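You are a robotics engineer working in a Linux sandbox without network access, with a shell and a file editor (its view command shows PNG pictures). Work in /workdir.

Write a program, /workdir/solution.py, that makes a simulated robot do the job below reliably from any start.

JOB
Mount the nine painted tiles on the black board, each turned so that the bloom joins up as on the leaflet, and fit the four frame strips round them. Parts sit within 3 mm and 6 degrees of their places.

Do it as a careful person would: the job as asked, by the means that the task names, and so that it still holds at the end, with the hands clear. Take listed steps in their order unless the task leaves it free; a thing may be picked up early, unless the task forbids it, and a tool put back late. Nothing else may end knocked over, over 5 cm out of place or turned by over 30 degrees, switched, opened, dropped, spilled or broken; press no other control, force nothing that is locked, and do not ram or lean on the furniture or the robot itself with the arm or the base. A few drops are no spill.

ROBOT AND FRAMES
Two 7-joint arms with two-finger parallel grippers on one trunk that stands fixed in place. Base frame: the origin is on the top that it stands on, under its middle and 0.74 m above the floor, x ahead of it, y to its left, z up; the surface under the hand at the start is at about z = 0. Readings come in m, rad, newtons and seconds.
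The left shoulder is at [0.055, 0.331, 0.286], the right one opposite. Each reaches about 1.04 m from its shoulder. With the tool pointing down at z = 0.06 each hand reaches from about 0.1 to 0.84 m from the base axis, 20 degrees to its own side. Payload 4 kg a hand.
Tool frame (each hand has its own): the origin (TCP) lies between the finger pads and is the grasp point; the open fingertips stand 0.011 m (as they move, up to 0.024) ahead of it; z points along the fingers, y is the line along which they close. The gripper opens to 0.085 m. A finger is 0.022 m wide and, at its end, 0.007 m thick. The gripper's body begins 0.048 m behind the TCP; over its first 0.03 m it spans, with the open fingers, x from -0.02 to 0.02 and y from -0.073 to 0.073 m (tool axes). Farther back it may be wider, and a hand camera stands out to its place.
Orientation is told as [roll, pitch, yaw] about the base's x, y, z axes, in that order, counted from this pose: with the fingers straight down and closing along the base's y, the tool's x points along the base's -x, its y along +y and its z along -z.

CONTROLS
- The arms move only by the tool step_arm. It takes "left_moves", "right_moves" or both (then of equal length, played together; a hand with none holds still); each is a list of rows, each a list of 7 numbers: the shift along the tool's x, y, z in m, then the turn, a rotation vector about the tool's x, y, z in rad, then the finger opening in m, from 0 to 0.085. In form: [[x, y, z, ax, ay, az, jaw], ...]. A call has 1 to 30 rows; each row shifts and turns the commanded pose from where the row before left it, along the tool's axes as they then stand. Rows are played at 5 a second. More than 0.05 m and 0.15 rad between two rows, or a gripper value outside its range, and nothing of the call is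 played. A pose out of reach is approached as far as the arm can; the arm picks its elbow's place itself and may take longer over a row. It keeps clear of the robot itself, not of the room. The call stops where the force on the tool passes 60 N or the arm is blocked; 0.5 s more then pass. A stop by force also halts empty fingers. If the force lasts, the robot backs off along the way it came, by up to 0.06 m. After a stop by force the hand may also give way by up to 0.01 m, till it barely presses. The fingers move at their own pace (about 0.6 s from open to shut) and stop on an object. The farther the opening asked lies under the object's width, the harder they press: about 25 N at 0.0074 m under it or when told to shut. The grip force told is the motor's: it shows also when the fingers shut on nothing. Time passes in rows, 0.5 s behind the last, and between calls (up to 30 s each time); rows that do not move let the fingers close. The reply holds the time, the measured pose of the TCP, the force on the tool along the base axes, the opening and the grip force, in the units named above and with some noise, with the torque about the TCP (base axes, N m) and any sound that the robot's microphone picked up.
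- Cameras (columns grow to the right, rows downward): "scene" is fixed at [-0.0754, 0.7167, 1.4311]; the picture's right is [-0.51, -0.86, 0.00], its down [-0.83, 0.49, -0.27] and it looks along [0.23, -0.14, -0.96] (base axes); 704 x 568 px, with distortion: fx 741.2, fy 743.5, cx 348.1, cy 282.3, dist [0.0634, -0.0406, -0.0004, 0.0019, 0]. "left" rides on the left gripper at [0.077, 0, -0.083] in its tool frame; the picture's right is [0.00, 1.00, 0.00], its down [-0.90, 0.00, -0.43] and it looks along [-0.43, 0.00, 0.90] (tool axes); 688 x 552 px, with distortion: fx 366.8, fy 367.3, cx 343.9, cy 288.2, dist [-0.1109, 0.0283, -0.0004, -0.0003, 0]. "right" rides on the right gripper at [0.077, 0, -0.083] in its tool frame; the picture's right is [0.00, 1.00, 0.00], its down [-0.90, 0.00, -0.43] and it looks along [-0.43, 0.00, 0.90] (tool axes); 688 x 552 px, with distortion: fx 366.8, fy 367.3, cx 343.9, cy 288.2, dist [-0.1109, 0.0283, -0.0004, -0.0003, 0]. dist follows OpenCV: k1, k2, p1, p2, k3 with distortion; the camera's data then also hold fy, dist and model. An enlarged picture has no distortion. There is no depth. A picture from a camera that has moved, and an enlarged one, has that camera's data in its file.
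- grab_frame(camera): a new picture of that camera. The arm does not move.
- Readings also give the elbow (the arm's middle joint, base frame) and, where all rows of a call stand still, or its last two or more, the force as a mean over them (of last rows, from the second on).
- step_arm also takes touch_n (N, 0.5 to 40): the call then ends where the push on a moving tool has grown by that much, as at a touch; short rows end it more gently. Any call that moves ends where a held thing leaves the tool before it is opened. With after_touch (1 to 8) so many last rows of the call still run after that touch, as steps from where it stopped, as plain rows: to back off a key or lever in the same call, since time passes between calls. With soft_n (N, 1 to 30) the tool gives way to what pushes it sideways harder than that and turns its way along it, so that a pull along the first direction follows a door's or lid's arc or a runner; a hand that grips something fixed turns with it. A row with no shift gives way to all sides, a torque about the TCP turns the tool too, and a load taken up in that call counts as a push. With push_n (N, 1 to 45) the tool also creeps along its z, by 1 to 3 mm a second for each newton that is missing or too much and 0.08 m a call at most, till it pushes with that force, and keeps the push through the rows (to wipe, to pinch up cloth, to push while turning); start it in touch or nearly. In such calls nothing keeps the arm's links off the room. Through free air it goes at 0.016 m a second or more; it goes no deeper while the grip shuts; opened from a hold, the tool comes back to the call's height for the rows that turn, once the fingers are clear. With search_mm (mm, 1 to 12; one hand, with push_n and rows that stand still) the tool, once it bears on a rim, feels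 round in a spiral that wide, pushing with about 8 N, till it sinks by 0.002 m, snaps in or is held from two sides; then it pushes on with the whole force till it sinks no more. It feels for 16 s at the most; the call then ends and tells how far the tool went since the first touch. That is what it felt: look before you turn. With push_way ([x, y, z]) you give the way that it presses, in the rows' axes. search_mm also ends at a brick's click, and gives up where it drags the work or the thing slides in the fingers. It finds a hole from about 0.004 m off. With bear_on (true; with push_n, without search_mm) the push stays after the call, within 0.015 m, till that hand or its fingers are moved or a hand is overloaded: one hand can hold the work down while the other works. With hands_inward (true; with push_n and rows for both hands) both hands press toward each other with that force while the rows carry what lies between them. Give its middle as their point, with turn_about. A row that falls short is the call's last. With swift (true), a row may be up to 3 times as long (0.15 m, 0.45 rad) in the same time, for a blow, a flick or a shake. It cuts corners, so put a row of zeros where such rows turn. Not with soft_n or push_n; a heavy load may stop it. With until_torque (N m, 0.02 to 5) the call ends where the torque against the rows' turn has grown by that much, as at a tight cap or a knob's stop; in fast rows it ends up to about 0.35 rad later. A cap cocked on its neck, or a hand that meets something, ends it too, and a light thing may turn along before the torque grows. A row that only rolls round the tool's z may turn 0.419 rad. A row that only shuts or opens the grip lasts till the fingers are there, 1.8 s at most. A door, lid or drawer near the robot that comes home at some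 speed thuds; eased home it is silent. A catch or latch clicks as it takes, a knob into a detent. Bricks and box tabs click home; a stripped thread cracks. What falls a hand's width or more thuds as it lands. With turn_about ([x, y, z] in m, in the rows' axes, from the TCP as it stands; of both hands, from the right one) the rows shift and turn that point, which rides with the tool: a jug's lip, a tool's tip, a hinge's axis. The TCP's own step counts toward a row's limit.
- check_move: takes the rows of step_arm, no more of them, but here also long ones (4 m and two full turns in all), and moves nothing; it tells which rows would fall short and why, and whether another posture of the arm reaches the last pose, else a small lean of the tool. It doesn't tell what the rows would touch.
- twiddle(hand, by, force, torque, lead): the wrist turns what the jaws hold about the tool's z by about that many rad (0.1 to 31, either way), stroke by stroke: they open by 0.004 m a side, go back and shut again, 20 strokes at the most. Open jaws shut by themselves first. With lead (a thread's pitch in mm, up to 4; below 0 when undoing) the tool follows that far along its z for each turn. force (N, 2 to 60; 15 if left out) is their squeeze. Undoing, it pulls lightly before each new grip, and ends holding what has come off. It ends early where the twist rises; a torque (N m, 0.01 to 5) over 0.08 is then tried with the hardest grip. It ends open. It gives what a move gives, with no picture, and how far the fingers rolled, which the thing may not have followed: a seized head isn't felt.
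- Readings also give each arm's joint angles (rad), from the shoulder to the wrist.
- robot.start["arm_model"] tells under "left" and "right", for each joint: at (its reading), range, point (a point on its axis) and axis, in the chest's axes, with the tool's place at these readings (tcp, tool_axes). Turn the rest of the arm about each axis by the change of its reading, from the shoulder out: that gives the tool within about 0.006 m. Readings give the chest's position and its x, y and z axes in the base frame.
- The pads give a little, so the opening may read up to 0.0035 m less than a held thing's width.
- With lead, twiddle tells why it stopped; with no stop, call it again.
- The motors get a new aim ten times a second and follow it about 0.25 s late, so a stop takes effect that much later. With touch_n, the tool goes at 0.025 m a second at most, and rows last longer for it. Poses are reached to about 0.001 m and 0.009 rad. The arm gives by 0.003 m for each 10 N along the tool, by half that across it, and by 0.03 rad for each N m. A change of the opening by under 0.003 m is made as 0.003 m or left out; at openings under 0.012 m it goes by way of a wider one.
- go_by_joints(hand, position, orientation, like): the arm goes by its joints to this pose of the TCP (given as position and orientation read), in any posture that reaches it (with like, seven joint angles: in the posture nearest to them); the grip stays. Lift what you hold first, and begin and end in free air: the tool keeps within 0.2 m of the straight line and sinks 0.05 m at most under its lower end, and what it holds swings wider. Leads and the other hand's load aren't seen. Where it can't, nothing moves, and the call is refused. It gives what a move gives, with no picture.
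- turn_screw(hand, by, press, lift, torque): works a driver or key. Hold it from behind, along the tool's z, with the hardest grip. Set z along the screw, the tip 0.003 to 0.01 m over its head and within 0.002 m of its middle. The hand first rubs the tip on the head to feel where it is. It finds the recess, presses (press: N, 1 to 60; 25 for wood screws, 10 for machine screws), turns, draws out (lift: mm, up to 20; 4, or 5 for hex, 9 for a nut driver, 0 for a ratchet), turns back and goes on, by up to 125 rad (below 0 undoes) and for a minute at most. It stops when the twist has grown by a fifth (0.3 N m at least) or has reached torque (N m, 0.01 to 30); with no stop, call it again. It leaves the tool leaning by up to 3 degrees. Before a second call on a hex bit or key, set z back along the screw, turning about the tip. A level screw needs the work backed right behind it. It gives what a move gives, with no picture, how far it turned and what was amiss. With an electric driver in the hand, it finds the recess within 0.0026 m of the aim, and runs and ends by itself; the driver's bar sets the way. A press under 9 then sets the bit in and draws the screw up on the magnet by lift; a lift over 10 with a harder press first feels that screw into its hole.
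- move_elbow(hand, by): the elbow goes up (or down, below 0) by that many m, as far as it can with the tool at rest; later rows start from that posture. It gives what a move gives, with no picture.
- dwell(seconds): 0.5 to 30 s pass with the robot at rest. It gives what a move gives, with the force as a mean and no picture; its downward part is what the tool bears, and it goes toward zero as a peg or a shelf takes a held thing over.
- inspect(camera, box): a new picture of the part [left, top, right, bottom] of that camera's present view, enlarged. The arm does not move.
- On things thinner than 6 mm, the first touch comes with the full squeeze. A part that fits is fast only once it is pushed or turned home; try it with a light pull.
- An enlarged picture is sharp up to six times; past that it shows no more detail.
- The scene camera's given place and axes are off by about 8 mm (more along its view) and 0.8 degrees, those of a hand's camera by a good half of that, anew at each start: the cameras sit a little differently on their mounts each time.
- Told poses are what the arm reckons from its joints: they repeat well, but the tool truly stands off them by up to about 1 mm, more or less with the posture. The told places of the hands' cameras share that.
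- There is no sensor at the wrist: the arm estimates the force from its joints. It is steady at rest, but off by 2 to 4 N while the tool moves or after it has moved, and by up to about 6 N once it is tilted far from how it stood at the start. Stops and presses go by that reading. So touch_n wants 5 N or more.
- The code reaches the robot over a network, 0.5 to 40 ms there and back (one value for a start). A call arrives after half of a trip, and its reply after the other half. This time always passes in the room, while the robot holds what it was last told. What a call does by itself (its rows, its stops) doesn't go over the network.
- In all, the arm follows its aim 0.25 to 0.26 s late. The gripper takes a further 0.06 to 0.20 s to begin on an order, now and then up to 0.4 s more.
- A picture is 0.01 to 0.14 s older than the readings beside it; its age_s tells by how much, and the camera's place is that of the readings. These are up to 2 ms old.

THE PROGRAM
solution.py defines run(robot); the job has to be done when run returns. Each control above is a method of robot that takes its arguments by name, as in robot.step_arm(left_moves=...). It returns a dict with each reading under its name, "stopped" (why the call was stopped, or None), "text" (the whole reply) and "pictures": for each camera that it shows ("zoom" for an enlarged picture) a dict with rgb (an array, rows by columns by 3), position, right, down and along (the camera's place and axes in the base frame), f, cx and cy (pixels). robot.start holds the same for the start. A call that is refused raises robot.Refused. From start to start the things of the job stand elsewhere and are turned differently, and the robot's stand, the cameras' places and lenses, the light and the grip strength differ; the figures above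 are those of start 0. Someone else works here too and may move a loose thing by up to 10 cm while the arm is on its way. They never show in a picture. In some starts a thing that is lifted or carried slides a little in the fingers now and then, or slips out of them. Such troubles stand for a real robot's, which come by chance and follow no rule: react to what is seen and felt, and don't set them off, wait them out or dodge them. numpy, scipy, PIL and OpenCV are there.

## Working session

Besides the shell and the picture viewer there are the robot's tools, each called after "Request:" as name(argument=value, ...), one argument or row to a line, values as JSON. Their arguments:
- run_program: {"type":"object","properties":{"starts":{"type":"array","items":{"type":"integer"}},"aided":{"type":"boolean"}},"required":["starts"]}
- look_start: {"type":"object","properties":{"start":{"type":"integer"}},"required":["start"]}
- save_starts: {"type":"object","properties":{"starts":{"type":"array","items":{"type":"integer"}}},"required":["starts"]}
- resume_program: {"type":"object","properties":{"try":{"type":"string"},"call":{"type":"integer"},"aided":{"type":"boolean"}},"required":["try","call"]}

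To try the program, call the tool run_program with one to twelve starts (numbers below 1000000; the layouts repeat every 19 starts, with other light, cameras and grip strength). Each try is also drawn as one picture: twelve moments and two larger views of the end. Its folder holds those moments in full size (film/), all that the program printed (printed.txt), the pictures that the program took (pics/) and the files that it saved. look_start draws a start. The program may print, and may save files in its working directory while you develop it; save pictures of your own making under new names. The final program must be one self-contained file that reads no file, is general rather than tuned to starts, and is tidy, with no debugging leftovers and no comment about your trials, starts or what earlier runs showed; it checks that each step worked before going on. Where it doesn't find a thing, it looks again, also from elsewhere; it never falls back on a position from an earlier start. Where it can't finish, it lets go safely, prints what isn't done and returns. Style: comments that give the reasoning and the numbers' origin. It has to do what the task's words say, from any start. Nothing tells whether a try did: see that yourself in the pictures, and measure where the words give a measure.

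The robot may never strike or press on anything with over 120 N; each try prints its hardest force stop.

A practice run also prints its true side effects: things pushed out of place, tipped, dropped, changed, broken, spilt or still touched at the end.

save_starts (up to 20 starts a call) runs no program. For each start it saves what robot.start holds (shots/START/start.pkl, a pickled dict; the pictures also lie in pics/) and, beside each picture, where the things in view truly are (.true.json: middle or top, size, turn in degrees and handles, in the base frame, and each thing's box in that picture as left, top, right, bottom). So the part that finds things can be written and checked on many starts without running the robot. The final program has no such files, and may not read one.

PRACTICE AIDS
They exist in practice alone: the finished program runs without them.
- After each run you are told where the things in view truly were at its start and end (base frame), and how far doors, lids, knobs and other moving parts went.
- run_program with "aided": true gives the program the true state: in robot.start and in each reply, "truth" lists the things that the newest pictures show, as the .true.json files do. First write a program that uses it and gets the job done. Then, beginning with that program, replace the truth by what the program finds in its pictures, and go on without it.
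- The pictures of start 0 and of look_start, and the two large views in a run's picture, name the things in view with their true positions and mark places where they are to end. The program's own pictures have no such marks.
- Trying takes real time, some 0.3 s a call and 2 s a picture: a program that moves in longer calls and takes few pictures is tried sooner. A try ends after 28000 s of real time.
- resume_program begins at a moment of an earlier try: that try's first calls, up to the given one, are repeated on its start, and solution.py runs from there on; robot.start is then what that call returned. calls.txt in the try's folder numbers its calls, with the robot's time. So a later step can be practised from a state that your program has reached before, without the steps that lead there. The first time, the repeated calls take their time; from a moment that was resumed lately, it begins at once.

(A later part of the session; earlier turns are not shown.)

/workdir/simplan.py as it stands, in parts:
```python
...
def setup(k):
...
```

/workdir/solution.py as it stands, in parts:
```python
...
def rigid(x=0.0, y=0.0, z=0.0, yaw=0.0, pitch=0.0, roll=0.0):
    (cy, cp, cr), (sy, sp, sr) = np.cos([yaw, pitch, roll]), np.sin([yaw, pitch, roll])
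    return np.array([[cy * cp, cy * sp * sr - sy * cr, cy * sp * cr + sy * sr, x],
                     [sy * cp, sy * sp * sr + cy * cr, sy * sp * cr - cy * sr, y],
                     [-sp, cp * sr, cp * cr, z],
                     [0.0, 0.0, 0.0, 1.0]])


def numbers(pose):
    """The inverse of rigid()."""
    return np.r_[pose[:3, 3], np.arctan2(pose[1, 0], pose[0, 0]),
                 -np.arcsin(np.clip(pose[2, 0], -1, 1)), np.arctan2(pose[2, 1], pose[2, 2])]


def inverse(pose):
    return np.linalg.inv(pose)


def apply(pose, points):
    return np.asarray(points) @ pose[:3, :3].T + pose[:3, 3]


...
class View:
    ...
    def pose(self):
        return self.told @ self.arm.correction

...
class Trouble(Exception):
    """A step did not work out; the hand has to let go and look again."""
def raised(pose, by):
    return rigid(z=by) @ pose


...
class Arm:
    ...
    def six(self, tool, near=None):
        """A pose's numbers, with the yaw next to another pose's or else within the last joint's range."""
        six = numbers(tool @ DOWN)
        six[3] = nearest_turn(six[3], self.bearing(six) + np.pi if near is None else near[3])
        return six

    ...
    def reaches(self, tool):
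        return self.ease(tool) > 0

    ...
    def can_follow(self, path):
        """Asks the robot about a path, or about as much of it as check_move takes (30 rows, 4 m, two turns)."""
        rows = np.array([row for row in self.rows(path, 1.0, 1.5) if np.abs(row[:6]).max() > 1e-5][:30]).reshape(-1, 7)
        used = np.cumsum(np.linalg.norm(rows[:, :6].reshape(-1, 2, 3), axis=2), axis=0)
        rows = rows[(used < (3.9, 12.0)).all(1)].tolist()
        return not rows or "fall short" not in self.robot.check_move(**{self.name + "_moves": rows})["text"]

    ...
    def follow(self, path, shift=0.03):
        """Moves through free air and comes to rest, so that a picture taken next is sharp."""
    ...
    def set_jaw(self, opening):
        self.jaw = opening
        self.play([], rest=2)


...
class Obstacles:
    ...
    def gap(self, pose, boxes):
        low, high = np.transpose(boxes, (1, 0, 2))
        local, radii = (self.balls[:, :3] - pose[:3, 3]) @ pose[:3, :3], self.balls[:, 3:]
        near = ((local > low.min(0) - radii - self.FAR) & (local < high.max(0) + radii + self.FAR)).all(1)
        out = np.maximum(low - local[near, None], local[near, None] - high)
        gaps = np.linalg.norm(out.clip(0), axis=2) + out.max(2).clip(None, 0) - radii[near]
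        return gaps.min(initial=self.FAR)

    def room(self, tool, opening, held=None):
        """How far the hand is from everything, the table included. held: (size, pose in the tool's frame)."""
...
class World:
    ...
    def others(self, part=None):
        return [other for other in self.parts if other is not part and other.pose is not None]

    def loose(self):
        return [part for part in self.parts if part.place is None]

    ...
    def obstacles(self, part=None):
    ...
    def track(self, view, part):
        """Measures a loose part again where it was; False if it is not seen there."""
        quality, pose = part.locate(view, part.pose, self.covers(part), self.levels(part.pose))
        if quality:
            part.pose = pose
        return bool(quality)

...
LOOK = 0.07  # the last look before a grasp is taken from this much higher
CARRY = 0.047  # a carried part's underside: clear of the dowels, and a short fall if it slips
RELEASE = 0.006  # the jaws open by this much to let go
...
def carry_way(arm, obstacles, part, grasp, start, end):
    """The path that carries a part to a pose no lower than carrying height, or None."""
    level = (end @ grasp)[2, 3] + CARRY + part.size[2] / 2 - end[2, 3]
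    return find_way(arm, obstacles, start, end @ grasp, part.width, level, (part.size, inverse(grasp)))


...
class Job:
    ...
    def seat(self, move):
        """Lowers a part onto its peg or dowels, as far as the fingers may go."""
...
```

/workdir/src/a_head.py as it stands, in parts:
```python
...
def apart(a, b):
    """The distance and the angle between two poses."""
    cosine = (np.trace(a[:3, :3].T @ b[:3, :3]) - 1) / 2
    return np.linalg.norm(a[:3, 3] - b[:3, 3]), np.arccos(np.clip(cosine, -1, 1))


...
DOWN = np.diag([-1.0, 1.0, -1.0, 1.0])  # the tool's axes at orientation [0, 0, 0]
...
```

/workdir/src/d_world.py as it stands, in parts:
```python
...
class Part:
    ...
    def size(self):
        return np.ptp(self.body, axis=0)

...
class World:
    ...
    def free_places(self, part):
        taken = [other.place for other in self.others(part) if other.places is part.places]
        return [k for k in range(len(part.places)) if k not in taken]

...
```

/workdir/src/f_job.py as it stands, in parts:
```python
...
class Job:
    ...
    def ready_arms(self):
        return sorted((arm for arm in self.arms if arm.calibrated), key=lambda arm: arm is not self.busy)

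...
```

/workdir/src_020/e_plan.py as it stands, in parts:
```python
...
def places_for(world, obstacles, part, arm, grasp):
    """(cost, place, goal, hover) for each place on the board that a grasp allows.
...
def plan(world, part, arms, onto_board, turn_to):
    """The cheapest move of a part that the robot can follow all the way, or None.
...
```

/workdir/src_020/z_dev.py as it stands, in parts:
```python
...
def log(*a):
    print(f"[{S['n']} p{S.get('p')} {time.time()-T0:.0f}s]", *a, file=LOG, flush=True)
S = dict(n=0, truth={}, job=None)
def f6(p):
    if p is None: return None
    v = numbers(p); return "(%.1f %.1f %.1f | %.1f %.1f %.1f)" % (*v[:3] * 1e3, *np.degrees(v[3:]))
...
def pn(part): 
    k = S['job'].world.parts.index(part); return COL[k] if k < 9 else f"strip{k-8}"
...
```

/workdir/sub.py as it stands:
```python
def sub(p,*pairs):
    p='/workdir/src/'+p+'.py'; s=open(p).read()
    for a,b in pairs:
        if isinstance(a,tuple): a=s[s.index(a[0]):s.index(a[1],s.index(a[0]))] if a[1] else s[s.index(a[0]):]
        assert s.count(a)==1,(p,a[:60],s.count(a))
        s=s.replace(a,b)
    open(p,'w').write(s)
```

```bash
cd /workdir; python3 - <<'E'
from sub import sub
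sub('e_plan',
("RELEASE = 0.006  # the jaws open by this much to let go\n",
 "RELEASE = 0.006  # the jaws open by this much to let go\n"
 "ON_EDGE = np.radians(42)  # a toppled strip is rolled this far: near its balance at 51 degrees, yet the lower finger clears the table\n"),
('''            (0, 0.012, -0.012) if part.is_tile else (0, 0.02, -0.02, 0.04, -0.04, 0.07, -0.07), (0.011, 0.005)):''',
 '''            (0, 0.012, -0.012) if part.is_tile else (0, 0.02, -0.02, 0.04, -0.04, 0.07, -0.07),
            (0.007,) if part.toppled else (0.011, 0.005)):'''),
(("def spots_for","def moves"),'''def nudged(tool, goal):
    """Where the tool goes to tip a strip over from its edge: the way that it leans, rising as its top corner does."""
    return rigid(*0.05 * goal[:2, 2], 0.013) @ tool


def spots_for(world, obstacles, part, arm, grasp, mounters):
    """(cost, None, goal, hover) for a few free spots on the table where a second grasp will be easy.

    A toppled strip is set on its edge there, once it has been seen lying flat: only then is it sure which side is up.
    """
    here, found = numbers(part.pose), 0
    roll = rigid(roll=-part.toppled * part.lies_low * ON_EDGE)
    apron = part.size / 2 + ((0.02, 0.02, 0.05) if part.is_tile else (0, 0.024 if part.toppled else 0.012, 0.05))
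    for x, y in sorted(world.table, key=lambda spot: np.hypot(*(spot - here[:2]))):
        if np.hypot(x - here[0], y - here[1]) < 0.04 or not any(0.3 < np.hypot(*(m.base - (x, y))) < 0.6 for m in mounters):
            continue
        for turn in (0, 0.4, -0.4, 1.0, -1.0):
            spot = rigid(x, y, -apply(roll, part.body)[:, 2].min(), here[3] + turn)
            goal = spot @ roll
            tools = [raised(goal @ grasp, 0.002), nudged(goal @ grasp, goal), raised(nudged(goal @ grasp, goal), LOOK)]
            if (all(map(arm.reaches, tools)) and obstacles.gap(spot, [(-apron, apron)]) > 0.012
                    and all(obstacles.room(tool, part.width + RELEASE) > 0.003 for tool in tools)):
                yield 3 * np.hypot(x - here[0], y - here[1]), None, goal, rigid(*CARRY * goal[2, :3])
                found += 1
                break
        if found == 2:
            return


'''),
("        if onto_board:\n","        if onto_board and not part.toppled:\n"))
sub('f_job',
("        near = np.r_[part.pose[:2, 3], 0.01]\n","        near, part.heading = np.r_[part.pose[:2, 3], 0.01], part.pose[:3, 0]\n"),
("    def let_go(self",'''    def tip_over(self, move):
        """Nudges a toppled strip from its edge onto its foot, guided by jaws that are just loose."""
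        arm = move.arm
        arm.set_jaw(move.part.width + 0.003)
        arm.follow([arm.six(nudged(arm.tool, move.goal), arm.at)], 0.004)

    def let_go(self'''),
("                self.seat(move)\n            self.let_go(arm)\n","                self.seat(move)\n            if move.goal[2, 2] < 0.9:\n                self.tip_over(move)\n            self.let_go(arm)\n"),
("            if world.track(view, part):\n                world.check_seat","            if not part.toppled and world.track(view, part):\n                world.check_seat"),
("        loose.sort(key=lambda part: len(part.mishaps) + part.put_off)\n",
 "        loose.sort(key=lambda part: len(part.mishaps) + part.put_off + 3 * part.lies_low)  # what lies on top goes first\n"))
sub('d_world',("# its x axis when a hand last had it","# its x axis before it was last lost from sight"))
sub('z_dev',("log('found', pn(p), f6(p.pose),","log('found', pn(p), p.toppled, f6(p.pose),"),
("poses=[(p.pose, p.place) for p in w.parts],","poses=[(p.pose, p.place) for p in w.parts], toppled=[p.toppled for p in w.parts],"),
("_init, _run = Job.__init__, run\n",'''OPT = {}
RNG = np.random.default_rng(int(time.time()))
_carry, _loose = Job.carry, World.loose
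World.loose = lambda w: [p for p in _loose(w) if not (OPT.get('skip') and p.is_tile and w.parts.index(p) >= OPT.get('tiles', 0))]
def _c(job, move):
    part, arm, w = move.part, move.arm, job.world
    kind = 'tile' if part.is_tile else 'strip'
    if OPT.get(kind, 0) > 0 and move.place is not None and not S.pop('dropped', False):
        ob = w.obstacles(part)
        for _ in range(60):
            mode = RNG.choice(OPT.get('modes', ['free', 'part', 'board']))
            at = {'free': lambda: w.table[RNG.integers(len(w.table))], 'board': lambda: w.board[:2, 3] + RNG.uniform(-.14, .14, 2),
                  'part': lambda: RNG.choice([o for o in w.others(part)]).pose[:2, 3] + RNG.uniform(-.03, .03, 2)}[mode]()
            roll = RNG.choice(OPT.get('rolls', [0])) * (kind == 'strip')
            end = rigid(*at, CARRY + part.size[2] / 2 + .004, numbers(part.pose)[3] + RNG.uniform(-1, 1), 0, roll)
            if np.linalg.norm(at - part.pose[:2, 3]) > .35 or not arm.reaches(end @ move.grasp) or ob.room(end @ move.grasp, part.width, (part.size, inverse(move.grasp))) < .008: continue
            if w.disc is not None and np.linalg.norm(at - w.disc[:2, 3]) < .2: continue
            path = carry_way(arm, ob, part, move.grasp, arm.at, end)
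            if path and arm.can_follow(path):
                arm.follow(path); jaw = arm.jaw; arm.set_jaw(part.width + .012); arm.set_jaw(jaw)
                OPT[kind] -= 1; S['dropped'] = RNG.random() < OPT.get('rest', .6); log('INDUCED DROP', pn(part), mode, f6(end))
                raise Trouble('induced drop')
    return _carry(job, move)
Job.carry = _c
_init, _run = Job.__init__, run
'''))
E
cat > build.sh <<'E'
#!/bin/bash
cd /workdir
{ for f in a_head b_vision c_arm d_world e_plan f_job; do cat src/$f.py; [ $f != f_job ] && printf '\n\n'; done; [ "$1" != final ] && cat src/z_dev.py && echo "OPT.update($1)"; } > solution.py
python3 -m py_compile solution.py && python3 -m pyflakes solution.py 2>/dev/null; wc -l solution.py
E
sed -i 's/for part,(pose,place) in zip(w.parts,e\[.poses.\]): part.pose,part.place=pose,place/&\n    for part,k in zip(w.parts,e.get("toppled",[])): part.toppled=k/' t9.py
./build.sh "skip=1, strip=4, modes=['free'], rolls=[1.0,-1.0,0.9,-0.9], rest=1"; cat simplan.py | head -50
```

```text
1702 solution.py
from ev import *
import sys
COL = "green yellow orange teal white red blue purple pink".split()
class R:
    def __init__(s,k): s.start=pickle.load(open(f'shots/{k}/start.pkl','rb'))
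    def check_move(s,**k): return {'text':''}
def truth(k):
    T={}
    for f in glob.glob(f'shots/{k}/pics/*.true.json'):
        d=json.load(open(f)); d=d if isinstance(d,list) else d['things']
        for t in d: T[(t['name'],tuple(np.round(t['centre'],2)))]=t
    return list(T.values())
def setup(k):
    j=Job(R(k)); w=j.world; T=truth(k)
    P=lambda t,z: rigid(*t['centre'][:2],z,np.radians(t['yaw']))
    get=lambda n:[t for t in T if n in t['name']]
    class B: paintings=[np.zeros(1)]*9
    w.learn(B); w.board=P(get('mounting board')[0],0)
    L=[t for t in get('leaflet') if np.hypot(*(np.array(t['centre'][:2])-w.board[:2,3]))<0.45]
    if not L: L=[dict(centre=[0.663,w.board[1,3]+0.05],yaw=-90)]; print('(leaflet guessed)',end=' ')
    w.panel=P(min(L,key=lambda t:np.hypot(*(np.array(t['centre'][:2])-w.board[:2,3]))),0)@rigid(0.102,-0.065)@PANEL_ON_CARD
    w.board=rigid(*w.board[:3,3],nearest_turn(numbers(w.board)[3],numbers(w.panel)[3],QUARTER))
    w.disc=rigid(*get('clock face')[0]['centre'][:2]) if get('clock face') else None
    for c,p in zip(COL,w.parts): p.pose=P(get(c+' bloom')[0],0.01) if get(c+' bloom') else None
    for t,p in zip(get('strip'),w.parts[9:]): p.pose=P(t,0.011)
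    w.map_table()
    for a in j.arms: a.calibrated=True; a.joints=[0,0,0,0,0,1,0]; a.at=a.aim=a.six(a.outpost(0.95,0.44))
    def turn_to(arm):
        if j.busy not in (None,arm): j.busy.at=j.busy.aim=j.busy.six(j.busy.outpost(0.95,0.44))
        j.busy=arm
    j.turn_to=turn_to
    return j
if __name__=='__main__':
  for k in map(int,sys.argv[1:]):
    j=setup(k); w=j.world; out=[]; t0=time.time()
    miss=[p for p in w.parts if p.pose is None]; w.parts=[p for p in w.parts if p.pose is not None]; names={id(p):(COL[i] if i<9 else f's{i-8}') for i,p in enumerate(sorted(w.parts+miss,key=lambda p:(not p.is_tile,p.name)))}
    for _ in range(22):
        if not w.loose(): break
        m=j.next_move()
        if not m: out.append('STUCK '+' '.join(names[id(p)]+f6(p.pose) for p in w.loose())[:200]); break
        g=numbers(m.grasp@DOWN)
        out.append(f"{names[id(m.part)]}:{m.arm.name[0].upper()}{np.degrees(g[4]):.0f}"+('' if m.opening>m.part.width+.017 else f'o{(m.opening-m.part.width)*500:.0f}')+('' if abs(m.lift[1]-m.part.pose)[:2,3].max()<1e-6 else 'side')+('' if m.hover[1,3]>=0 else 'in')+('' if m.place is not None else '>TABLE'))
        m.part.pose=m.goal; m.part.place=m.place; m.arm.at=m.arm.aim=m.arm.six(raised(m.goal@m.grasp,LOOK))
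    print(k,f'{time.time()-t0:.0f}s miss{len(miss)}',' '.join(out),flush=True)
```

```bash
cd /workdir; cat > t20.py <<'E'
from simplan import *
for k in map(int,sys.argv[1:]):
    j=setup(k); w=j.world; out=[]; t0=time.time()
    for i,p in enumerate(w.parts[:9]): p.pose,p.place=w.board@p.places[0],0
    for p in w.parts[9:]:
        if p.pose is None: continue
        keep=p.pose.copy()
        for s in (1,-1):
            p.toppled=s; p.pose=raised(keep,-0.002); t=time.time()
            m=plan(w,p,j.ready_arms(),True,j.turn_to)
            out.append(f'NONE({time.time()-t:.0f}s)' if not m else f"{m.arm.name[0]}{np.degrees(numbers(m.grasp@DOWN)[4]):.0f}/{apart(m.goal,p.pose)[0]*100:.0f}cm({time.time()-t:.0f}s)")
        p.toppled=0; p.pose=keep
    print(k,*out,flush=True)
E
timeout 500 python3 t20.py 0 3 5 12 13 17
```

```text
(leaflet guessed) 0 l-0/35cm(28s) l-0/40cm(18s) l-0/44cm(28s) l-0/40cm(16s) l-0/46cm(16s) l-0/50cm(22s) l-0/52cm(21s) l-0/4cm(3s)
3 r-0/42cm(35s) r-0/38cm(32s) r-0/13cm(4s) r-0/18cm(33s) r-0/10cm(7s) r-0/18cm(31s) r-0/6cm(3s) r-0/5cm(1s)
```

```bash
cd /workdir; python3 - <<'E'
from sub import sub
sub('e_plan',
(("def spots_for","def moves"),'''def free_spots(world, obstacles, part, arms):
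    """(cost, goal) for the free spots on the table where a second grasp will be easy, by rising cost.

    A toppled strip is set on its edge there, once it has been seen lying flat: only then is it sure which side is up.
    """
    places = [world.board @ part.places[k] for k in world.free_places(part)]
    mounters = [arm for arm in arms if any(np.hypot(*(place[:2, 3] - arm.base)) < 0.7 for place in places)]
    here, roll = numbers(part.pose), rigid(roll=-part.toppled * part.lies_low * ON_EDGE)
    apron, found = part.size / 2 + ((0.02, 0.02, 0.05) if part.is_tile else (0, 0.012, 0.05)), []
    for (x, y), turn in itertools.product(world.table, (0,) if part.is_tile else np.linspace(-1.5, 1.5, 9)):
        distance = np.hypot(x - here[0], y - here[1])
        if distance > 0.04 * (not part.toppled) and any(0.3 < np.hypot(*(arm.base - (x, y))) < 0.6 for arm in mounters):
            spot = rigid(x, y, -apply(roll, part.body)[:, 2].min(), here[3] + turn)
            if obstacles.gap(spot, [(-apron, apron)]) > 0.012:
                found.append((3 * distance + 0.15 * abs(turn), spot @ roll))
    return sorted(found, key=lambda entry: entry[0])


def spots_for(spots, obstacles, part, arm, grasp):
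    """(cost, None, goal, hover) for each of some free spots that a grasp allows."""
    for cost, goal in spots:
        tools = [raised(goal @ grasp, 0.002), nudged(goal @ grasp, goal), raised(nudged(goal @ grasp, goal), LOOK)]
        if all(map(arm.reaches, tools)) and all(obstacles.room(tool, part.width + RELEASE) > 0.003 for tool in tools):
            yield cost, None, goal, rigid(*CARRY * goal[2, :3])


'''),
(("    places = [world.board @ part.places[k] for k in world.free_places(part)]\n    mounters = [arm for arm in arms if any(np.hypot(*(place[:2, 3] - arm.base)) < 0.7 for place in places)]\n\n","    for move in itertools.islice"),
'''    spots = None if onto_board and not part.toppled else free_spots(world, obstacles, part, arms)

    def goals(arm, grasp):
        if spots is None:
            return places_for(world, obstacles, part, arm, grasp)
        return itertools.islice(spots_for(spots, obstacles, part, arm, grasp), 2)

'''))
E
sed -i 's/for k in map(int,sys.argv\[1:\]):/for k in map(int,sys.argv[1:]):/' t20.py; (timeout 280 python3 t20.py 0 3 5 &  timeout 280 python3 t20.py 12 13 17; wait)
```

```text
(leaflet guessed) 0 l-0/33cm(16s) l-0/40cm(9s) l-0/45cm(7s) l-0/38cm(4s) l-0/44cm(7s) l-0/3cm(4s) l-0/52cm(8s) l-0/4cm(5s)
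12 r-0/32cm(21s) r-0/16cm(9s) r-0/36cm(14s) r-0/13cm(9s) r-0/8cm(6s) r-0/4cm(5s) r-0/4cm(5s) r-0/10cm(5s)
3 r-0/41cm(13s) r-0/38cm(9s) r-0/13cm(6s) r-0/14cm(7s) r-0/10cm(7s) r-0/9cm(7s) r-0/6cm(6s) r-0/4cm(6s)
13 r-0/4cm(5s) r-0/8cm(6s) r-0/4cm(6s) r-0/37cm(6s) l-0/5cm(11s) l-0/7cm(7s) r-0/3cm(6s) r-0/1cm(5s)
17 r-0/3cm(6s) r-0/9cm(8s) NONE(10s) NONE(11s) NONE(12s) NONE(10s) r-0/5cm(6s) r-0/3cm(6s)
5 r-0/27cm(10s) r-0/37cm(31s) r-0/41cm(18s) r-0/36cm(19s) r-0/35cm(8s) r-0/46cm(12s) r-0/54cm(8s) r-0/40cm(7s)
```

```bash
cd /workdir; ./build.sh "skip=1, strip=4, modes=['free'], rolls=[1.0,-1.0,0.9,-0.9], rest=1"
```

```text
1703 solution.py
```

Request:
run_program(
  starts=[235,229],
  aided=true,
)

```text
start 235: the program ran to its end; ended at 1001 s after 654 calls; force stops 0; side effects: none; picture: runs/021_start235/film.png
truly, at the start (base frame, m): black mounting board middle [0.362, -0.074, 0.018], turned -84.0 degrees; blue bloom tile middle [0.375, 0.403, 0.01], turned 108.0 degrees; purple bloom tile middle [0.572, 0.36, 0.01], turned 144.0 degrees; pink bloom tile middle [0.348, 0.26, 0.01], turned -35.0 degrees; teal bloom tile middle [0.547, 0.231, 0.01], turned 6.0 degrees; white bloom tile middle [0.089, 0.232, 0.01], turned -145.0 degrees; red bloom tile middle [0.439, 0.13, 0.01], turned 167.0 degrees; yellow bloom tile middle [0.364, 0.124, 0.01], turned -89.0 degrees; orange bloom tile middle [0.158, 0.091, 0.01], turned 0.0 degrees; oak frame strip middle [0.358, -0.235, 0.011], turned 0.0 degrees; oak frame strip middle [0.328, -0.29, 0.011], turned 0.0 degrees; oak frame strip middle [0.358, -0.339, 0.011], turned -1.0 degrees; oak frame strip middle [0.225, -0.418, 0.011], turned -179.0 degrees; leaflet middle [0.663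, -0.066, 0.133], turned -90.0 degrees
truly, at the end (base frame, m): black mounting board middle [0.362, -0.074, 0.018], turned -84.0 degrees; purple bloom tile middle [0.572, 0.36, 0.01], turned 144.0 degrees; pink bloom tile middle [0.348, 0.26, 0.01], turned -35.0 degrees; teal bloom tile middle [0.547, 0.231, 0.01], turned 6.0 degrees; white bloom tile middle [0.089, 0.232, 0.01], turned -145.0 degrees; red bloom tile middle [0.439, 0.13, 0.01], turned 167.0 degrees; yellow bloom tile middle [0.364, 0.124, 0.01], turned -89.0 degrees; orange bloom tile middle [0.158, 0.091, 0.01], turned 0.0 degrees; oak frame strip middle [0.35, 0.039, 0.024], turned 6.0 degrees; oak frame strip middle [0.475, -0.062, 0.024], turned 96.0 degrees; oak frame strip middle [0.249, -0.085, 0.024], turned 96.0 degrees; oak frame strip middle [0.375, -0.186, 0.024], turned -174.0 degrees; painted clock face middle [0.358, -0.585, 0.048], turned -90.0 degrees; face rest middle [0.358, -0.585, 0.023], turned -90.0 degrees; leaflet middle [0.647, -0.81, 0.133], turned -90.0 degrees; clock movement middle [0.268, -0.975, 0.025], turned -84.0 degrees
Trouble: induced drop
Trouble: induced drop
Trouble: induced drop
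Trouble: the jaws did not close on frame strip 2
Trouble: induced drop

start 229: the program ran to its end; ended at 1009 s after 634 calls; force stops 0; side effects: none; picture: runs/021_start229/film.png
truly, at the start (base frame, m): black mounting board middle [0.328, -0.137, 0.018], turned -89.0 degrees; blue bloom tile middle [0.307, 0.242, 0.01], turned 162.0 degrees; purple bloom tile middle [0.343, 0.061, 0.01], turned 51.0 degrees; pink bloom tile middle [0.37, 0.334, 0.01], turned 35.0 degrees; teal bloom tile middle [0.565, 0.283, 0.01], turned 100.0 degrees; white bloom tile middle [0.08, -0.082, 0.01], turned 104.0 degrees; red bloom tile middle [0.253, 0.062, 0.01], turned -72.0 degrees; green bloom tile middle [0.242, 0.339, 0.01], turned 138.0 degrees; yellow bloom tile middle [0.418, 0.227, 0.01], turned 93.0 degrees; orange bloom tile middle [0.061, 0.172, 0.01], turned 55.0 degrees; oak frame strip middle [0.304, -0.301, 0.011], turned -1.0 degrees; oak frame strip middle [0.341, -0.348, 0.011], turned -180.0 degrees; oak frame strip middle [0.32, -0.396, 0.011], turned 1.0 degrees; oak frame strip middle [0.197, -0.49, 0.011], turned 152.0 degrees; leaflet middle [0.6, -0.054, 0.133], turned -98.0 degrees
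truly, at the end (base frame, m): black mounting board middle [0.328, -0.137, 0.018], turned -89.0 degrees; blue bloom tile middle [0.307, 0.242, 0.01], turned 162.0 degrees; purple bloom tile middle [0.343, 0.061, 0.01], turned 51.0 degrees; pink bloom tile middle [0.37, 0.334, 0.01], turned 35.0 degrees; teal bloom tile middle [0.565, 0.283, 0.01], turned 100.0 degrees; white bloom tile middle [0.08, -0.082, 0.01], turned 104.0 degrees; red bloom tile middle [0.253, 0.062, 0.01], turned -72.0 degrees; green bloom tile middle [0.242, 0.339, 0.01], turned 138.0 degrees; yellow bloom tile middle [0.418, 0.227, 0.01], turned 93.0 degrees; orange bloom tile middle [0.061, 0.172, 0.01], turned 55.0 degrees; oak frame strip middle [0.326, -0.024, 0.024], turned 1.0 degrees; oak frame strip middle [0.44, -0.135, 0.024], turned -89.0 degrees; oak frame strip middle [0.215, -0.138, 0.024], turned 91.0 degrees; oak frame strip middle [0.329, -0.25, 0.024], turned -179.0 degrees; painted clock face middle [0.308, -0.635, 0.048], turned -90.0 degrees; face rest middle [0.308, -0.635, 0.023], turned -90.0 degrees
Trouble: induced drop
Trouble: the jaws did not close on frame strip 2
Trouble: induced drop
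Trouble: the right arm did not arrive: stopped in row 8 (right hand): the held thing left the tool; the commanded pose is now the measured one
Trouble: induced drop
Trouble: induced drop
Trouble: the right arm did not arrive: it fell short
```

```bash
cd /workdir; for s in 235 229; do echo == $s; grep -vE "board True|SEAT.*True|survey|calib|leaflet|disc|found (green|yellow|orange|teal|white|red|blue|purple|pink)" runs/021_start$s/dev.txt | grep -E "DROP|found|PLAN|TROUBLE|track strip.*False|FEEL|touch|stopped|check:" | sed 's/^\[\([0-9]*\) p\([0-9]*\) [0-9]*s\]/\1 p\2/' | cut -c1-140 | tail -n +5; done
```

```text
== 235
107 p28 PLAN strip1 True right (-6.1 0.0 25.1 | 180.0 14.3 0.0) 0.036 0 (473.1 -61.9 24.0 | -83.9 -0.0 0.0) lift [0. 0.]
122 p30 INDUCED DROP strip1 free (390.6 -232.0 62.0 | 150.2 0.0 -57.3)
122 p30 TROUBLE in carry_out induced drop
128 p31 found strip1 0 (399.1 -221.4 31.9 | 145.2 3.9 3.3) true(400 -222 32 | 145 t7)
132 p32 PLAN strip1 True right (0.0 0.0 24.5 | 0.0 -0.0 0.0) 0.036 3 (372.6 -186.4 24.0 | -173.9 -0.0 0.0) lift [0. 0.]
135 p33   track strip2 False (325.8 -289.3 11.0 | -0.3 -0.0 0.0) true(328 -290 11 | 0 t0) [62, 5]/[106, 16]
135 p33   track strip4 False (356.7 -234.9 11.0 | -0.1 -0.0 0.0) true(358 -236 11 | 0 t0) [38, 0]/[53, 0]
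157 p37 PLAN strip2 True right (0.0 0.0 24.5 | 180.0 -0.0 0.0) 0.036 2 (248.7 -85.8 24.0 | 96.1 -0.0 0.0) lift [0. 0.]
171 p39 INDUCED DROP strip2 free (245.6 -281.5 62.0 | -17.5 0.0 -51.6)
171 p39 TROUBLE in carry_out induced drop
175 p40 found strip2 -1 (250.2 -263.1 9.0 | -20.4 -0.0 0.0) true(252 -262 9 | -20 t90)
179 p41 PLAN strip3 True right (20.0 -0.0 24.5 | 180.0 -0.0 0.0) 0.030 2 (248.4 -85.7 24.0 | 96.1 -0.0 0.0) lift [0. 0.]
203 p46 PLAN strip4 True right (0.0 0.0 24.5 | 180.0 -0.0 0.0) 0.030 0 (473.1 -61.6 24.0 | -83.9 -0.0 0.0) lift [0. 0.]
217 p48 INDUCED DROP strip4 free (173.1 -232.0 62.0 | -14.3 0.0 -57.3)
217 p48 TROUBLE in carry_out induced drop
221 p49 found strip4 0 (177.7 -213.1 11.9 | -19.7 0.1 -3.2) true(179 -212 11 | -20 t0)
225 p50 PLAN strip2 True right (70.0 0.0 26.3 | 0.0 -0.0 0.0) 0.040 None (366.4 -306.2 14.0 | 1.3 -0.0 42.0) lift [0. 0.]
254 p55 found strip2 -1 (367.1 -301.3 9.0 | 1.4 -0.0 0.0) true(369 -302 9 | 1 t90)
255 p55 PLAN strip2 True right (0.0 0.0 26.3 | 0.0 -0.0 0.0) 0.040 None (366.4 -306.2 14.0 | 1.4 -0.0 42.0) lift [0. 0.]
281 p60 found strip2 -1 (383.8 -300.5 9.0 | 1.3 -0.0 0.0) true(385 -300 9 | 1 t90)
282 p60 PLAN strip2 True right (0.0 0.0 26.3 | 0.0 -0.0 0.0) 0.040 None (390.6 -306.2 14.0 | 1.3 -0.0 42.0) lift [0. 0.]
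291 p61 TROUBLE in carry_out the jaws did not close on frame strip 2
295 p62 found strip2 1 (351.9 -359.7 -9.1 | 2.2 -0.6 -0.4) true(354 -356 9 | 2 t90)
301 p63 PLAN strip4 True left (0.0 0.0 24.5 | 0.0 -0.0 0.0) 0.036 1 (348.7 38.5 24.0 | 6.1 -0.0 0.0) lift [0. 0.]
328 p68 PLAN strip2 True None
328 p68 PLAN strip2 False None
374 p82 found strip2 0 (174.2 496.1 32.5 | -178.3 5.8 -1.5) true(350 39 24 | 6 t0)
375 p82 PLAN strip2 True left (-26.1 0.0 25.1 | 180.0 14.3 0.0) 0.036 0 (473.3 -61.6 24.0 | -84.0 -0.0 0.0) lift [0. 0.]
379 p83   track strip2 False (174.2 496.1 32.5 | -178.3 5.8 -1.5) true(350 39 24 | 6 t0) [43, 9]/[138, 32]
382 p84 found strip2 0 None 
386 p85 found strip2 0 None 
389 p86 found strip2 0 None 
396 p87 found strip2 0 None 
443 p101 found strip2 0 (400.6 -353.0 11.0 | -177.8 -0.0 0.0) true(354 -356 9 | 2 t90)
450 p101 PLAN strip2 True right (0.0 0.0 24.5 | 0.0 -0.0 0.0) 0.036 0 (473.3 -61.6 24.0 | -84.0 -0.0 0.0) lift [0. 0.]
452 p102   track strip2 False (400.6 -353.0 11.0 | -177.8 -0.0 0.0) true(354 -356 9 | 2 t90) [19, 2]/[133, 32]
455 p103 found strip2 -1 (351.4 -355.3 9.0 | -177.9 -0.0 0.0) true(354 -356 9 | 2 t90)
456 p103 PLAN strip2 True right (0.0 0.0 26.3 | 0.0 -0.0 0.0) 0.040 None (366.4 -355.7 14.0 | -177.9 -0.0 42.0) lift [0. 0.]
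473 p106   lower 0.4 0.6 0.1|1 0 0 > 0.0 0.2 2.1|1 2 2 touch
482 p108 found strip2 -1 (347.6 -364.1 9.0 | -178.0 -0.0 0.0) true(350 -364 9 | 2 t90)
483 p108 PLAN strip2 True right (0.0 0.0 26.3 | 0.0 -0.0 0.0) 0.040 None (366.4 -355.7 14.0 | -178.0 -0.0 42.0) lift [0. 0.]
509 p113 found strip2 -1 (348.4 -365.1 9.0 | -178.4 -0.0 0.0) true(351 -365 9 | 2 t90)
510 p113 PLAN strip2 True right (0.0 0.0 26.3 | 0.0 -0.0 0.0) 0.040 None (366.4 -355.7 14.0 | -178.4 -0.0 42.0) lift [0. 0.]
536 p118 found strip2 -1 (343.7 -363.3 9.0 | -178.5 -0.0 0.0) true(346 -364 9 | 2 t90)
537 p118 PLAN strip2 True right (0.0 0.0 26.3 | 0.0 -0.0 0.0) 0.040 None (366.4 -355.7 14.0 | -178.5 -0.0 42.0) lift [0. 0.]
554 p121   lower 0.3 -0.1 0.3|1 3 2 > -0.2 -0.9 2.0|3 1 2 touch
563 p123 found strip2 -1 (345.2 -363.8 9.0 | -178.5 -0.0 0.0) true(348 -364 9 | 2 t90)
564 p123 PLAN strip2 True right (0.0 0.0 26.3 | 0.0 -0.0 0.0) 0.040 None (366.4 -355.7 14.0 | -178.5 -0.0 42.0) lift [0. 0.]
590 p128 found strip2 0 (346.4 -343.9 11.0 | -178.8 -0.0 0.0) true(348 -344 11 | 1 t180)
591 p128 PLAN strip2 True right (0.0 0.0 24.5 | 0.0 -0.0 0.0) 0.036 0 (473.3 -61.6 24.0 | -84.0 -0.0 0.0) lift [0. 0.]
605 p130 INDUCED DROP strip2 free (438.9 -232.0 62.0 | 166.8 0.0 -57.3)
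605 p130 TROUBLE in carry_out induced drop
609 p131 found strip2 0 (439.8 -229.7 11.0 | -169.3 -0.0 0.0) true(442 -230 11 | 11 t180)
615 p132 PLAN strip2 True left (0.0 0.0 24.5 | 0.0 -0.0 0.0) 0.036 0 (473.0 -61.9 24.0 | -83.9 -0.0 0.0) lift [0. 0.]
== 229
102 p28 PLAN strip1 True left (0.0 0.0 24.5 | 0.0 -0.0 0.0) 0.036 3 (329.4 -249.1 23.4 | -179.1 -0.0 0.0) lift [0. 0.]
120 p30 INDUCED DROP strip1 free (297.3 -40.6 62.0 | -50.1 0.0 -51.6)
120 p30 TROUBLE in carry_out induced drop
125 p31 found strip1 -1 (309.7 -29.2 22.0 | -28.1 -0.0 0.0) true(304 -27 24 | -28 t99)
129 p32 PLAN strip1 True left (0.0 0.0 26.3 | 180.0 -0.0 0.0) 0.040 None (371.9 130.5 9.0 | -28.1 -0.0 0.0) lift [0. 0.]
133 p33 PLAN strip1 True left (0.0 0.0 26.3 | 180.0 -0.0 0.0) 0.040 None (371.9 130.5 9.0 | -28.2 -0.0 0.0) lift [0. 0.]
150 p36   lower 0.1 0.0 0.2|3 1 -4 > 0.9 -0.5 2.8|1 8 -3 touch
157 p38 found strip1 -1 (373.7 129.4 9.0 | -28.3 -0.0 0.0) true(374 129 9 | -28 t90)
160 p38 PLAN strip2 True right (0.0 0.0 24.5 | 0.0 -0.0 0.0) 0.036 3 (330.3 -249.8 23.4 | -179.1 -0.0 0.0) lift [0. 0.]
169 p39 TROUBLE in carry_out the jaws did not close on frame strip 2
173 p40 found strip2 0 (261.9 -301.4 11.0 | 178.7 -0.0 0.0) true(262 -303 11 | 179 t0)
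177 p41 PLAN strip3 True right (0.0 0.0 24.5 | 180.0 -0.0 0.0) 0.036 2 (214.9 -138.0 23.4 | 90.9 -0.0 0.0) lift [0. 0.]
201 p46 PLAN strip4 True right (-6.1 0.0 25.1 | 180.0 14.3 0.0) 0.036 0 (440.5 -134.0 23.4 | -89.1 -0.0 0.0) lift [0.014 0.014]
216 p48 INDUCED DROP strip4 free (347.1 -358.3 62.0 | 135.1 0.0 -51.6)
216 p48 TROUBLE in carry_out induced drop
222 p49 found strip4 0 (342.4 -347.4 46.0 | 130.2 -0.0 0.0) true(349 -353 27 | 130 t9)
226 p50 PLAN strip4 True right (0.0 0.0 24.5 | 0.0 -0.0 0.0) 0.036 3 (329.5 -249.2 23.4 | -179.1 -0.0 0.0) lift [0. 0.]
230 p51 PLAN strip4 True right (0.0 0.0 24.5 | 0.0 -0.0 0.0) 0.036 3 (329.5 -249.2 23.4 | -179.1 -0.0 0.0) lift [0. 0.]
254 p56 PLAN strip1 True right (0.0 0.0 26.3 | 0.0 -0.0 0.0) 0.040 None (173.0 81.6 14.0 | -114.2 -0.0 42.0) lift [0. 0.]
283 p61 found strip1 -1 (166.9 60.7 9.0 | -114.1 -0.0 0.0) true(167 61 9 | -114 t90)
284 p61 PLAN strip1 True right (0.0 0.0 26.3 | 0.0 -0.0 0.0) 0.040 None (173.0 81.6 14.0 | -114.1 -0.0 42.0) lift [0. 0.]
310 p66 found strip1 -1 (167.8 61.8 9.0 | -114.3 -0.0 0.0) true(168 61 9 | -114 t90)
311 p66 PLAN strip1 True right (0.0 0.0 26.3 | 0.0 -0.0 0.0) 0.040 None (173.0 81.6 14.0 | -114.3 -0.0 42.0) lift [0. 0.]
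320 p67   stopped: stopped in row 8 (right hand): the held thing left the tool; the commanded  [[0.7, 0.4, 1.6]]
320 p67 TROUBLE in carry_out the right arm did not arrive: stopped in row 8 (right hand): the held thing left the tool; the commanded pose i
324 p68 found strip1 -1 (164.5 63.9 9.0 | -113.8 -0.0 0.0) true(165 63 9 | -114 t90)
330 p69 PLAN strip2 True left (0.0 0.0 24.5 | 0.0 -0.0 0.0) 0.036 0 (440.6 -134.1 23.4 | -89.1 -0.0 0.0) lift [0. 0.]
345 p71 INDUCED DROP strip2 free (247.6 -285.0 62.0 | 128.5 0.0 51.6)
345 p71 TROUBLE in carry_out induced drop
349 p72 found strip2 0 (238.9 -296.1 36.4 | 120.4 -12.4 -5.1) true(238 -296 37 | 120 t14)
353 p73 PLAN strip2 True left (6.1 0.0 25.1 | 0.0 14.3 0.0) 0.036 0 (441.3 -135.2 23.4 | -89.1 -0.0 0.0) lift [0. 0.]
377 p78 PLAN strip1 True left (0.0 0.0 26.3 | 180.0 -0.0 0.0) 0.040 None (222.7 179.3 14.0 | -27.9 -0.0 42.0) lift [0. 0.]
405 p83 found strip1 0 (218.5 167.3 11.0 | -27.8 -0.0 0.0) true(218 167 11 | -28 t0)
406 p83 PLAN strip1 True left (40.0 -0.0 24.5 | 180.0 -0.0 0.0) 0.036 1 (326.5 -23.6 23.4 | 0.9 -0.0 0.0) lift [0. 0.]
420 p85 INDUCED DROP strip1 free (297.3 277.1 62.0 | -47.6 0.0 51.6)
420 p85 TROUBLE in carry_out induced drop
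425 p86 found strip1 -1 (320.7 292.1 21.6 | -39.5 -0.3 -0.2) true(321 289 29 | -39 t90)
438 p87 PLAN strip1 True right (0.0 0.0 26.3 | 180.0 -0.0 0.0) 0.040 None (222.7 203.8 9.0 | -39.5 -0.0 0.0) lift [0. 0.]
463 p92 found strip1 -1 (223.5 204.0 9.0 | -39.3 -0.0 0.0) true(224 203 9 | -39 t90)
464 p92 PLAN strip1 True right (0.0 0.0 26.3 | 180.0 -0.0 0.0) 0.040 None (173.0 81.6 14.0 | -125.2 -0.0 42.0) lift [0. 0.]
487 p95 TROUBLE in carry_out the right arm did not arrive: it fell short
491 p96 found strip1 -1 (187.4 91.6 9.0 | -124.9 -0.0 0.0) true(187 91 9 | -125 t90)
496 p97 PLAN strip1 True right (20.0 0.0 26.3 | 0.0 -0.0 0.0) 0.040 None (173.0 81.6 14.0 | -124.9 -0.0 42.0) lift [0. 0.]
522 p102 found strip1 -1 (165.6 61.5 9.0 | -125.1 -0.0 0.0) true(166 61 9 | -125 t90)
523 p102 PLAN strip1 True right (0.0 0.0 26.3 | 0.0 -0.0 0.0) 0.040 None (173.0 81.6 14.0 | -125.1 -0.0 42.0) lift [0. 0.]
549 p107 found strip1 -1 (160.7 56.8 9.0 | -125.0 -0.0 0.0) true(161 57 9 | -125 t90)
550 p107 PLAN strip1 True right (0.0 0.0 26.3 | 0.0 -0.0 0.0) 0.040 None (173.0 81.6 14.0 | -125.0 -0.0 42.0) lift [0. 0.]
576 p112 found strip1 -1 (177.6 79.0 9.0 | -125.2 -0.0 0.0) true(178 78 9 | -125 t90)
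577 p112 PLAN strip1 True right (0.0 0.0 26.3 | 0.0 -0.0 0.0) 0.040 None (173.0 81.6 14.0 | -125.2 -0.0 42.0) lift [0. 0.]
603 p117 found strip1 0 (161.7 90.2 11.0 | -125.4 -0.0 0.0) true(162 89 11 | -125 t0)
604 p117 PLAN strip1 True right (0.0 0.0 24.5 | 0.0 -0.0 0.0) 0.036 1 (325.5 -23.4 23.4 | 0.9 -0.0 0.0) lift [0. 0.]
```

```bash
cd /workdir; awk -F'[][ ]' '$2>=255 && $2<=281' runs/021_start235/dev.txt | cut -c1-190; sed -n '268,280p' runs/021_start235/calls.txt | cut -c1-150; echo; grep -E "inhand|lower" runs/021_start235/dev.txt | awk -F'[][ ]' '$2>=456 && $2<=590' | cut -c1-170
```

```text
[255 p55 262s] PLAN strip2 True right (0.0 0.0 26.3 | 0.0 -0.0 0.0) 0.040 None (366.4 -306.2 14.0 | 1.4 -0.0 42.0) lift [0. 0.]
[257 p56 263s]   track strip2 True (366.9 -301.3 9.0 | 1.4 -0.0 0.0) true(369 -302 9 | 1 t90) [141, 0]/[141, 32]
[262 p56 264s]   lower -0.0 0.1 -0.1|-1 6 -4 > 0.1 -0.2 0.5|-1 6 -4 
[265 p57 266s]   inhand (366.7 -301.0 55.8 | 1.3 0.1 -0.1) true(368 -301 56 | 1 t90) g (0.0 -0.2 26.8 | -0.0 0.2 0.0) [83, 0]/[83, 32]
[267 p58 268s]   inhand (350.6 -306.7 61.1 | 1.5 0.6 42.0) true(369 -307 61 | 1 t48) g (16.4 -0.2 27.6 | 0.0 -0.3 0.1) [66, 0]/[83, 32]
[272 p58 271s]   lower 0.1 0.0 0.3|3 2 -6 > 0.7 0.7 1.9|4 4 -3 
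[281 p60 278s] found strip2 -1 (383.8 -300.5 9.0 | 1.3 -0.0 0.0) true(385 -300 9 | 1 t90)
268 418.4 s step_arm
269 419.3 s step_arm
270 420.2 s step_arm
271 421.1 s step_arm
272 422.8 s step_arm
273 424.8 s step_arm
274 427.3 s step_arm
275 428.4 s step_arm
276 430.3 s step_arm
277 431.8 s step_arm
278 431.8 s grab_frame
279 431.9 s check_move
280 434.6 s step_arm

[463 p104 464s]   lower 0.0 -0.1 -0.4|0 -4 -2 > -0.1 0.0 -0.4|-1 -5 -3 
[466 p105 466s]   inhand (358.2 -355.4 56.5 | -177.9 -0.3 -0.2) true(355 -355 56 | 2 t90) g (6.3 -0.2 25.6 | -0.0 0.2 0.0) [80, 0]/[90, 32]
[468 p106 468s]   inhand (379.2 -355.9 60.3 | -177.8 0.3 41.7) true(363 -356 60 | 2 t132) g (19.2 -0.2 26.0 | -0.0 -0.0 0.0) [83, 0]/[84, 32]
[473 p106 471s]   lower 0.4 0.6 0.1|1 0 0 > 0.0 0.2 2.1|1 2 2 touch
[490 p109 486s]   lower -0.1 0.0 -0.1|2 -5 -2 > -0.1 0.2 -0.1|2 -5 -3 
[493 p110 488s]   inhand (347.8 -364.3 56.6 | -178.0 -0.2 -0.2) true(350 -364 56 | 2 t90) g (0.1 -0.2 25.9 | 0.1 -0.1 0.0) [80, 0]/[80, 32]
[495 p111 490s]   inhand (384.8 -355.4 60.8 | -177.7 -0.1 41.7) true(369 -356 61 | 2 t132) g (18.0 -0.2 26.4 | 0.1 -0.4 0.0) [69, 0]/[79, 32]
[500 p111 494s]   lower 0.2 -0.1 0.6|-3 -5 2 > 0.1 -0.3 2.1|-4 2 6 
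[517 p114 511s]   lower 0.5 -0.0 -0.0|-2 -4 2 > -0.5 -0.0 0.3|-2 -5 0 
[520 p115 513s]   inhand (349.3 -365.4 56.4 | -178.4 -0.1 -0.2) true(351 -365 56 | 2 t90) g (0.7 -0.2 26.2 | -0.1 -0.2 0.2) [91, 0]/[91, 32]
[522 p116 515s]   inhand (388.0 -356.2 60.6 | -178.3 0.1 42.0) true(368 -356 61 | 2 t132) g (22.6 -0.3 26.5 | -0.1 -0.4 0.4) [70, 0]/[80, 26]
[527 p116 518s]   lower 0.4 -0.5 -0.3|0 2 1 > -0.3 -0.1 2.0|0 2 4 
[544 p119 536s]   lower -0.2 -0.4 -0.2|-4 -4 2 > 0.1 0.2 -0.1|-2 -4 2 
[547 p120 538s]   inhand (343.2 -363.8 56.3 | -178.5 -0.2 0.1) true(346 -364 56 | 2 t90) g (-0.8 -0.2 25.8 | -0.1 -0.1 0.0) [85, 0]/[85, 32]
[549 p121 540s]   inhand (388.0 -355.3 60.9 | -178.3 0.1 42.0) true(369 -356 61 | 2 t132) g (21.1 -0.2 26.2 | -0.1 -0.3 0.0) [69, 0]/[79, 28]
[554 p121 543s]   lower 0.3 -0.1 0.3|1 3 2 > -0.2 -0.9 2.0|3 1 2 touch
[571 p124 561s]   lower -0.4 -0.1 0.6|0 -2 -2 > 0.0 -0.0 -0.0|0 -2 -2 
[574 p125 563s]   inhand (351.6 -364.2 56.0 | -178.5 -0.2 -0.2) true(348 -364 56 | 2 t90) g (6.1 -0.1 26.0 | 0.0 0.0 0.0) [80, 0]/[90, 32]
[576 p126 565s]   inhand (380.9 -355.9 61.3 | -178.5 0.1 42.0) true(363 -356 61 | 1 t132) g (20.0 -0.2 26.5 | 0.0 -0.2 0.0) [70, 0]/[80, 30]
[581 p126 568s]   lower 0.2 0.0 0.0|-1 -4 -3 > 0.0 -0.5 1.9|-3 1 2 
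```

```bash
cd /workdir; cat > exp_tip.py <<'E'
import numpy as np
from scipy.spatial.transform import Rotation as Ro
def run(robot):
    s=robot.start
    o=s['right_orientation']; R=Ro.from_euler('xyz',o).as_matrix()@np.diag([-1.,1,-1])
    print(np.round(s['right_position'],4),o,s['right_opening'],s['right_contact_force'])
    def show(tag,r):
        p=robot.grab_frame(camera='right')
        t=[t for t in p['truth'] if 'strip' in t['name'] and abs(t['centre'][1]+.305)<.03]
        print(tag,np.round(np.array(r['right_position'])*1e3,1),r['right_opening'],r['right_contact_force'],[(x['centre'],x['tilt'],x['foot_top_z']) for x in t])
    def mv(d,jaw,n=1,rest=1):
        l=(R.T@np.array(d)/n).tolist()
        return robot.step_arm(right_moves=[l+[0,0,0,jaw]]*n+[[0]*6+[jaw]]*rest)
    show('start',s)
    show('open',mv([0,0,0],.025,1,2))
    for k in range(7): show(f'n{k}',mv([0,-.003,.0012],.025))
E
cp exp_tip.py solution.py
```

```text
(no output)
```

Request:
resume_program(
  try="021_start235",
  call=272,
  aided=true,
)

```text
start 235: the program ran to its end; ended at 431 s after 17 calls; force stops 0; side effects: none; picture: runs/022_start235/film.png
truly, at the start (base frame, m): black mounting board middle [0.362, -0.074, 0.018], turned -84.0 degrees; blue bloom tile middle [0.375, 0.403, 0.01], turned 108.0 degrees; purple bloom tile middle [0.572, 0.36, 0.01], turned 144.0 degrees; pink bloom tile middle [0.348, 0.26, 0.01], turned -35.0 degrees; teal bloom tile middle [0.547, 0.231, 0.01], turned 6.0 degrees; white bloom tile middle [0.089, 0.232, 0.01], turned -145.0 degrees; red bloom tile middle [0.439, 0.13, 0.01], turned 167.0 degrees; yellow bloom tile middle [0.364, 0.124, 0.01], turned -89.0 degrees; orange bloom tile middle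 [0.158, 0.091, 0.01], turned 0.0 degrees; oak frame strip middle [0.358, -0.235, 0.011], turned 0.0 degrees; oak frame strip middle [0.328, -0.29, 0.011], turned 0.0 degrees; oak frame strip middle [0.358, -0.339, 0.011], turned -1.0 degrees; oak frame strip middle [0.225, -0.418, 0.011], turned -179.0 degrees; leaflet middle [0.663, -0.066, 0.133], turned -90.0 degrees
truly, at the end (base frame, m): black mounting board middle [0.362, -0.074, 0.018], turned -84.0 degrees; blue bloom tile middle [0.375, 0.403, 0.01], turned 108.0 degrees; purple bloom tile middle [0.572, 0.36, 0.01], turned 144.0 degrees; pink bloom tile middle [0.348, 0.26, 0.01], turned -35.0 degrees; teal bloom tile middle [0.547, 0.231, 0.01], turned 6.0 degrees; white bloom tile middle [0.089, 0.232, 0.01], turned -145.0 degrees; red bloom tile middle [0.439, 0.13, 0.01], turned 167.0 degrees; green bloom tile middle [0.281, 0.367, 0.01], turned 133.0 degrees; yellow bloom tile middle [0.364, 0.124, 0.01], turned -89.0 degrees; orange bloom tile middle [0.158, 0.091, 0.01], turned 0.0 degrees; oak frame strip middle [0.179, -0.212, 0.011], turned -20.0 degrees; oak frame strip middle [0.385, -0.299, 0.009], turned 1.0 degrees; oak frame strip middle [0.249, -0.085, 0.024], turned 96.0 degrees; oak frame strip middle [0.375, -0.186, 0.024], turned -174.0 degrees; painted clock face middle [0.358, -0.585, 0.048], turned -90.0 degrees; face rest middle [0.358, -0.585, 0.023], turned -90.0 degrees
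[ 0.3849 -0.3239  0.0341] [0.731, 0.0, 0.024] 0.022 [-1.4, 0.6, 4.4]
start [ 384.9 -323.9   34.1] 0.022 [-1.4, 0.6, 4.4] [([0.385, -0.306, 0.014], 48, [0.0, 0.028])]
open [ 384.9 -323.8   34.1] 0.0252 [-2.1, 0.0, -0.7] [([0.385, -0.299, 0.009], 90, [0.0, 0.018])]
n0 [ 384.3 -326.8   33.5] 0.0252 [-2.4, 0.0, -1.3] [([0.385, -0.299, 0.009], 90, [0.0, 0.018])]
n1 [ 384.5 -330.3   34.2] 0.0252 [-2.6, 1.0, -1.5] [([0.385, -0.299, 0.009], 90, [0.0, 0.018])]
n2 [ 384.5 -333.    35.7] 0.0252 [-2.1, 2.0, -1.2] [([0.385, -0.299, 0.009], 90, [0.0, 0.018])]
n3 [ 384.2 -336.5   37. ] 0.0252 [-1.8, 1.8, 0.1] [([0.385, -0.299, 0.009], 90, [0.0, 0.018])]
n4 [ 384.5 -339.3   38.1] 0.0252 [-1.9, 1.3, 0.1] [([0.385, -0.299, 0.009], 90, [0.0, 0.018])]
n5 [ 384.3 -342.    39. ] 0.0252 [-2.5, 1.1, -0.8] [([0.385, -0.299, 0.009], 90, [0.0, 0.018])]
n6 [ 384.2 -344.7   40.4] 0.0252 [-2.3, 1.3, -1.6] [([0.385, -0.299, 0.009], 90, [0.0, 0.018])]
```

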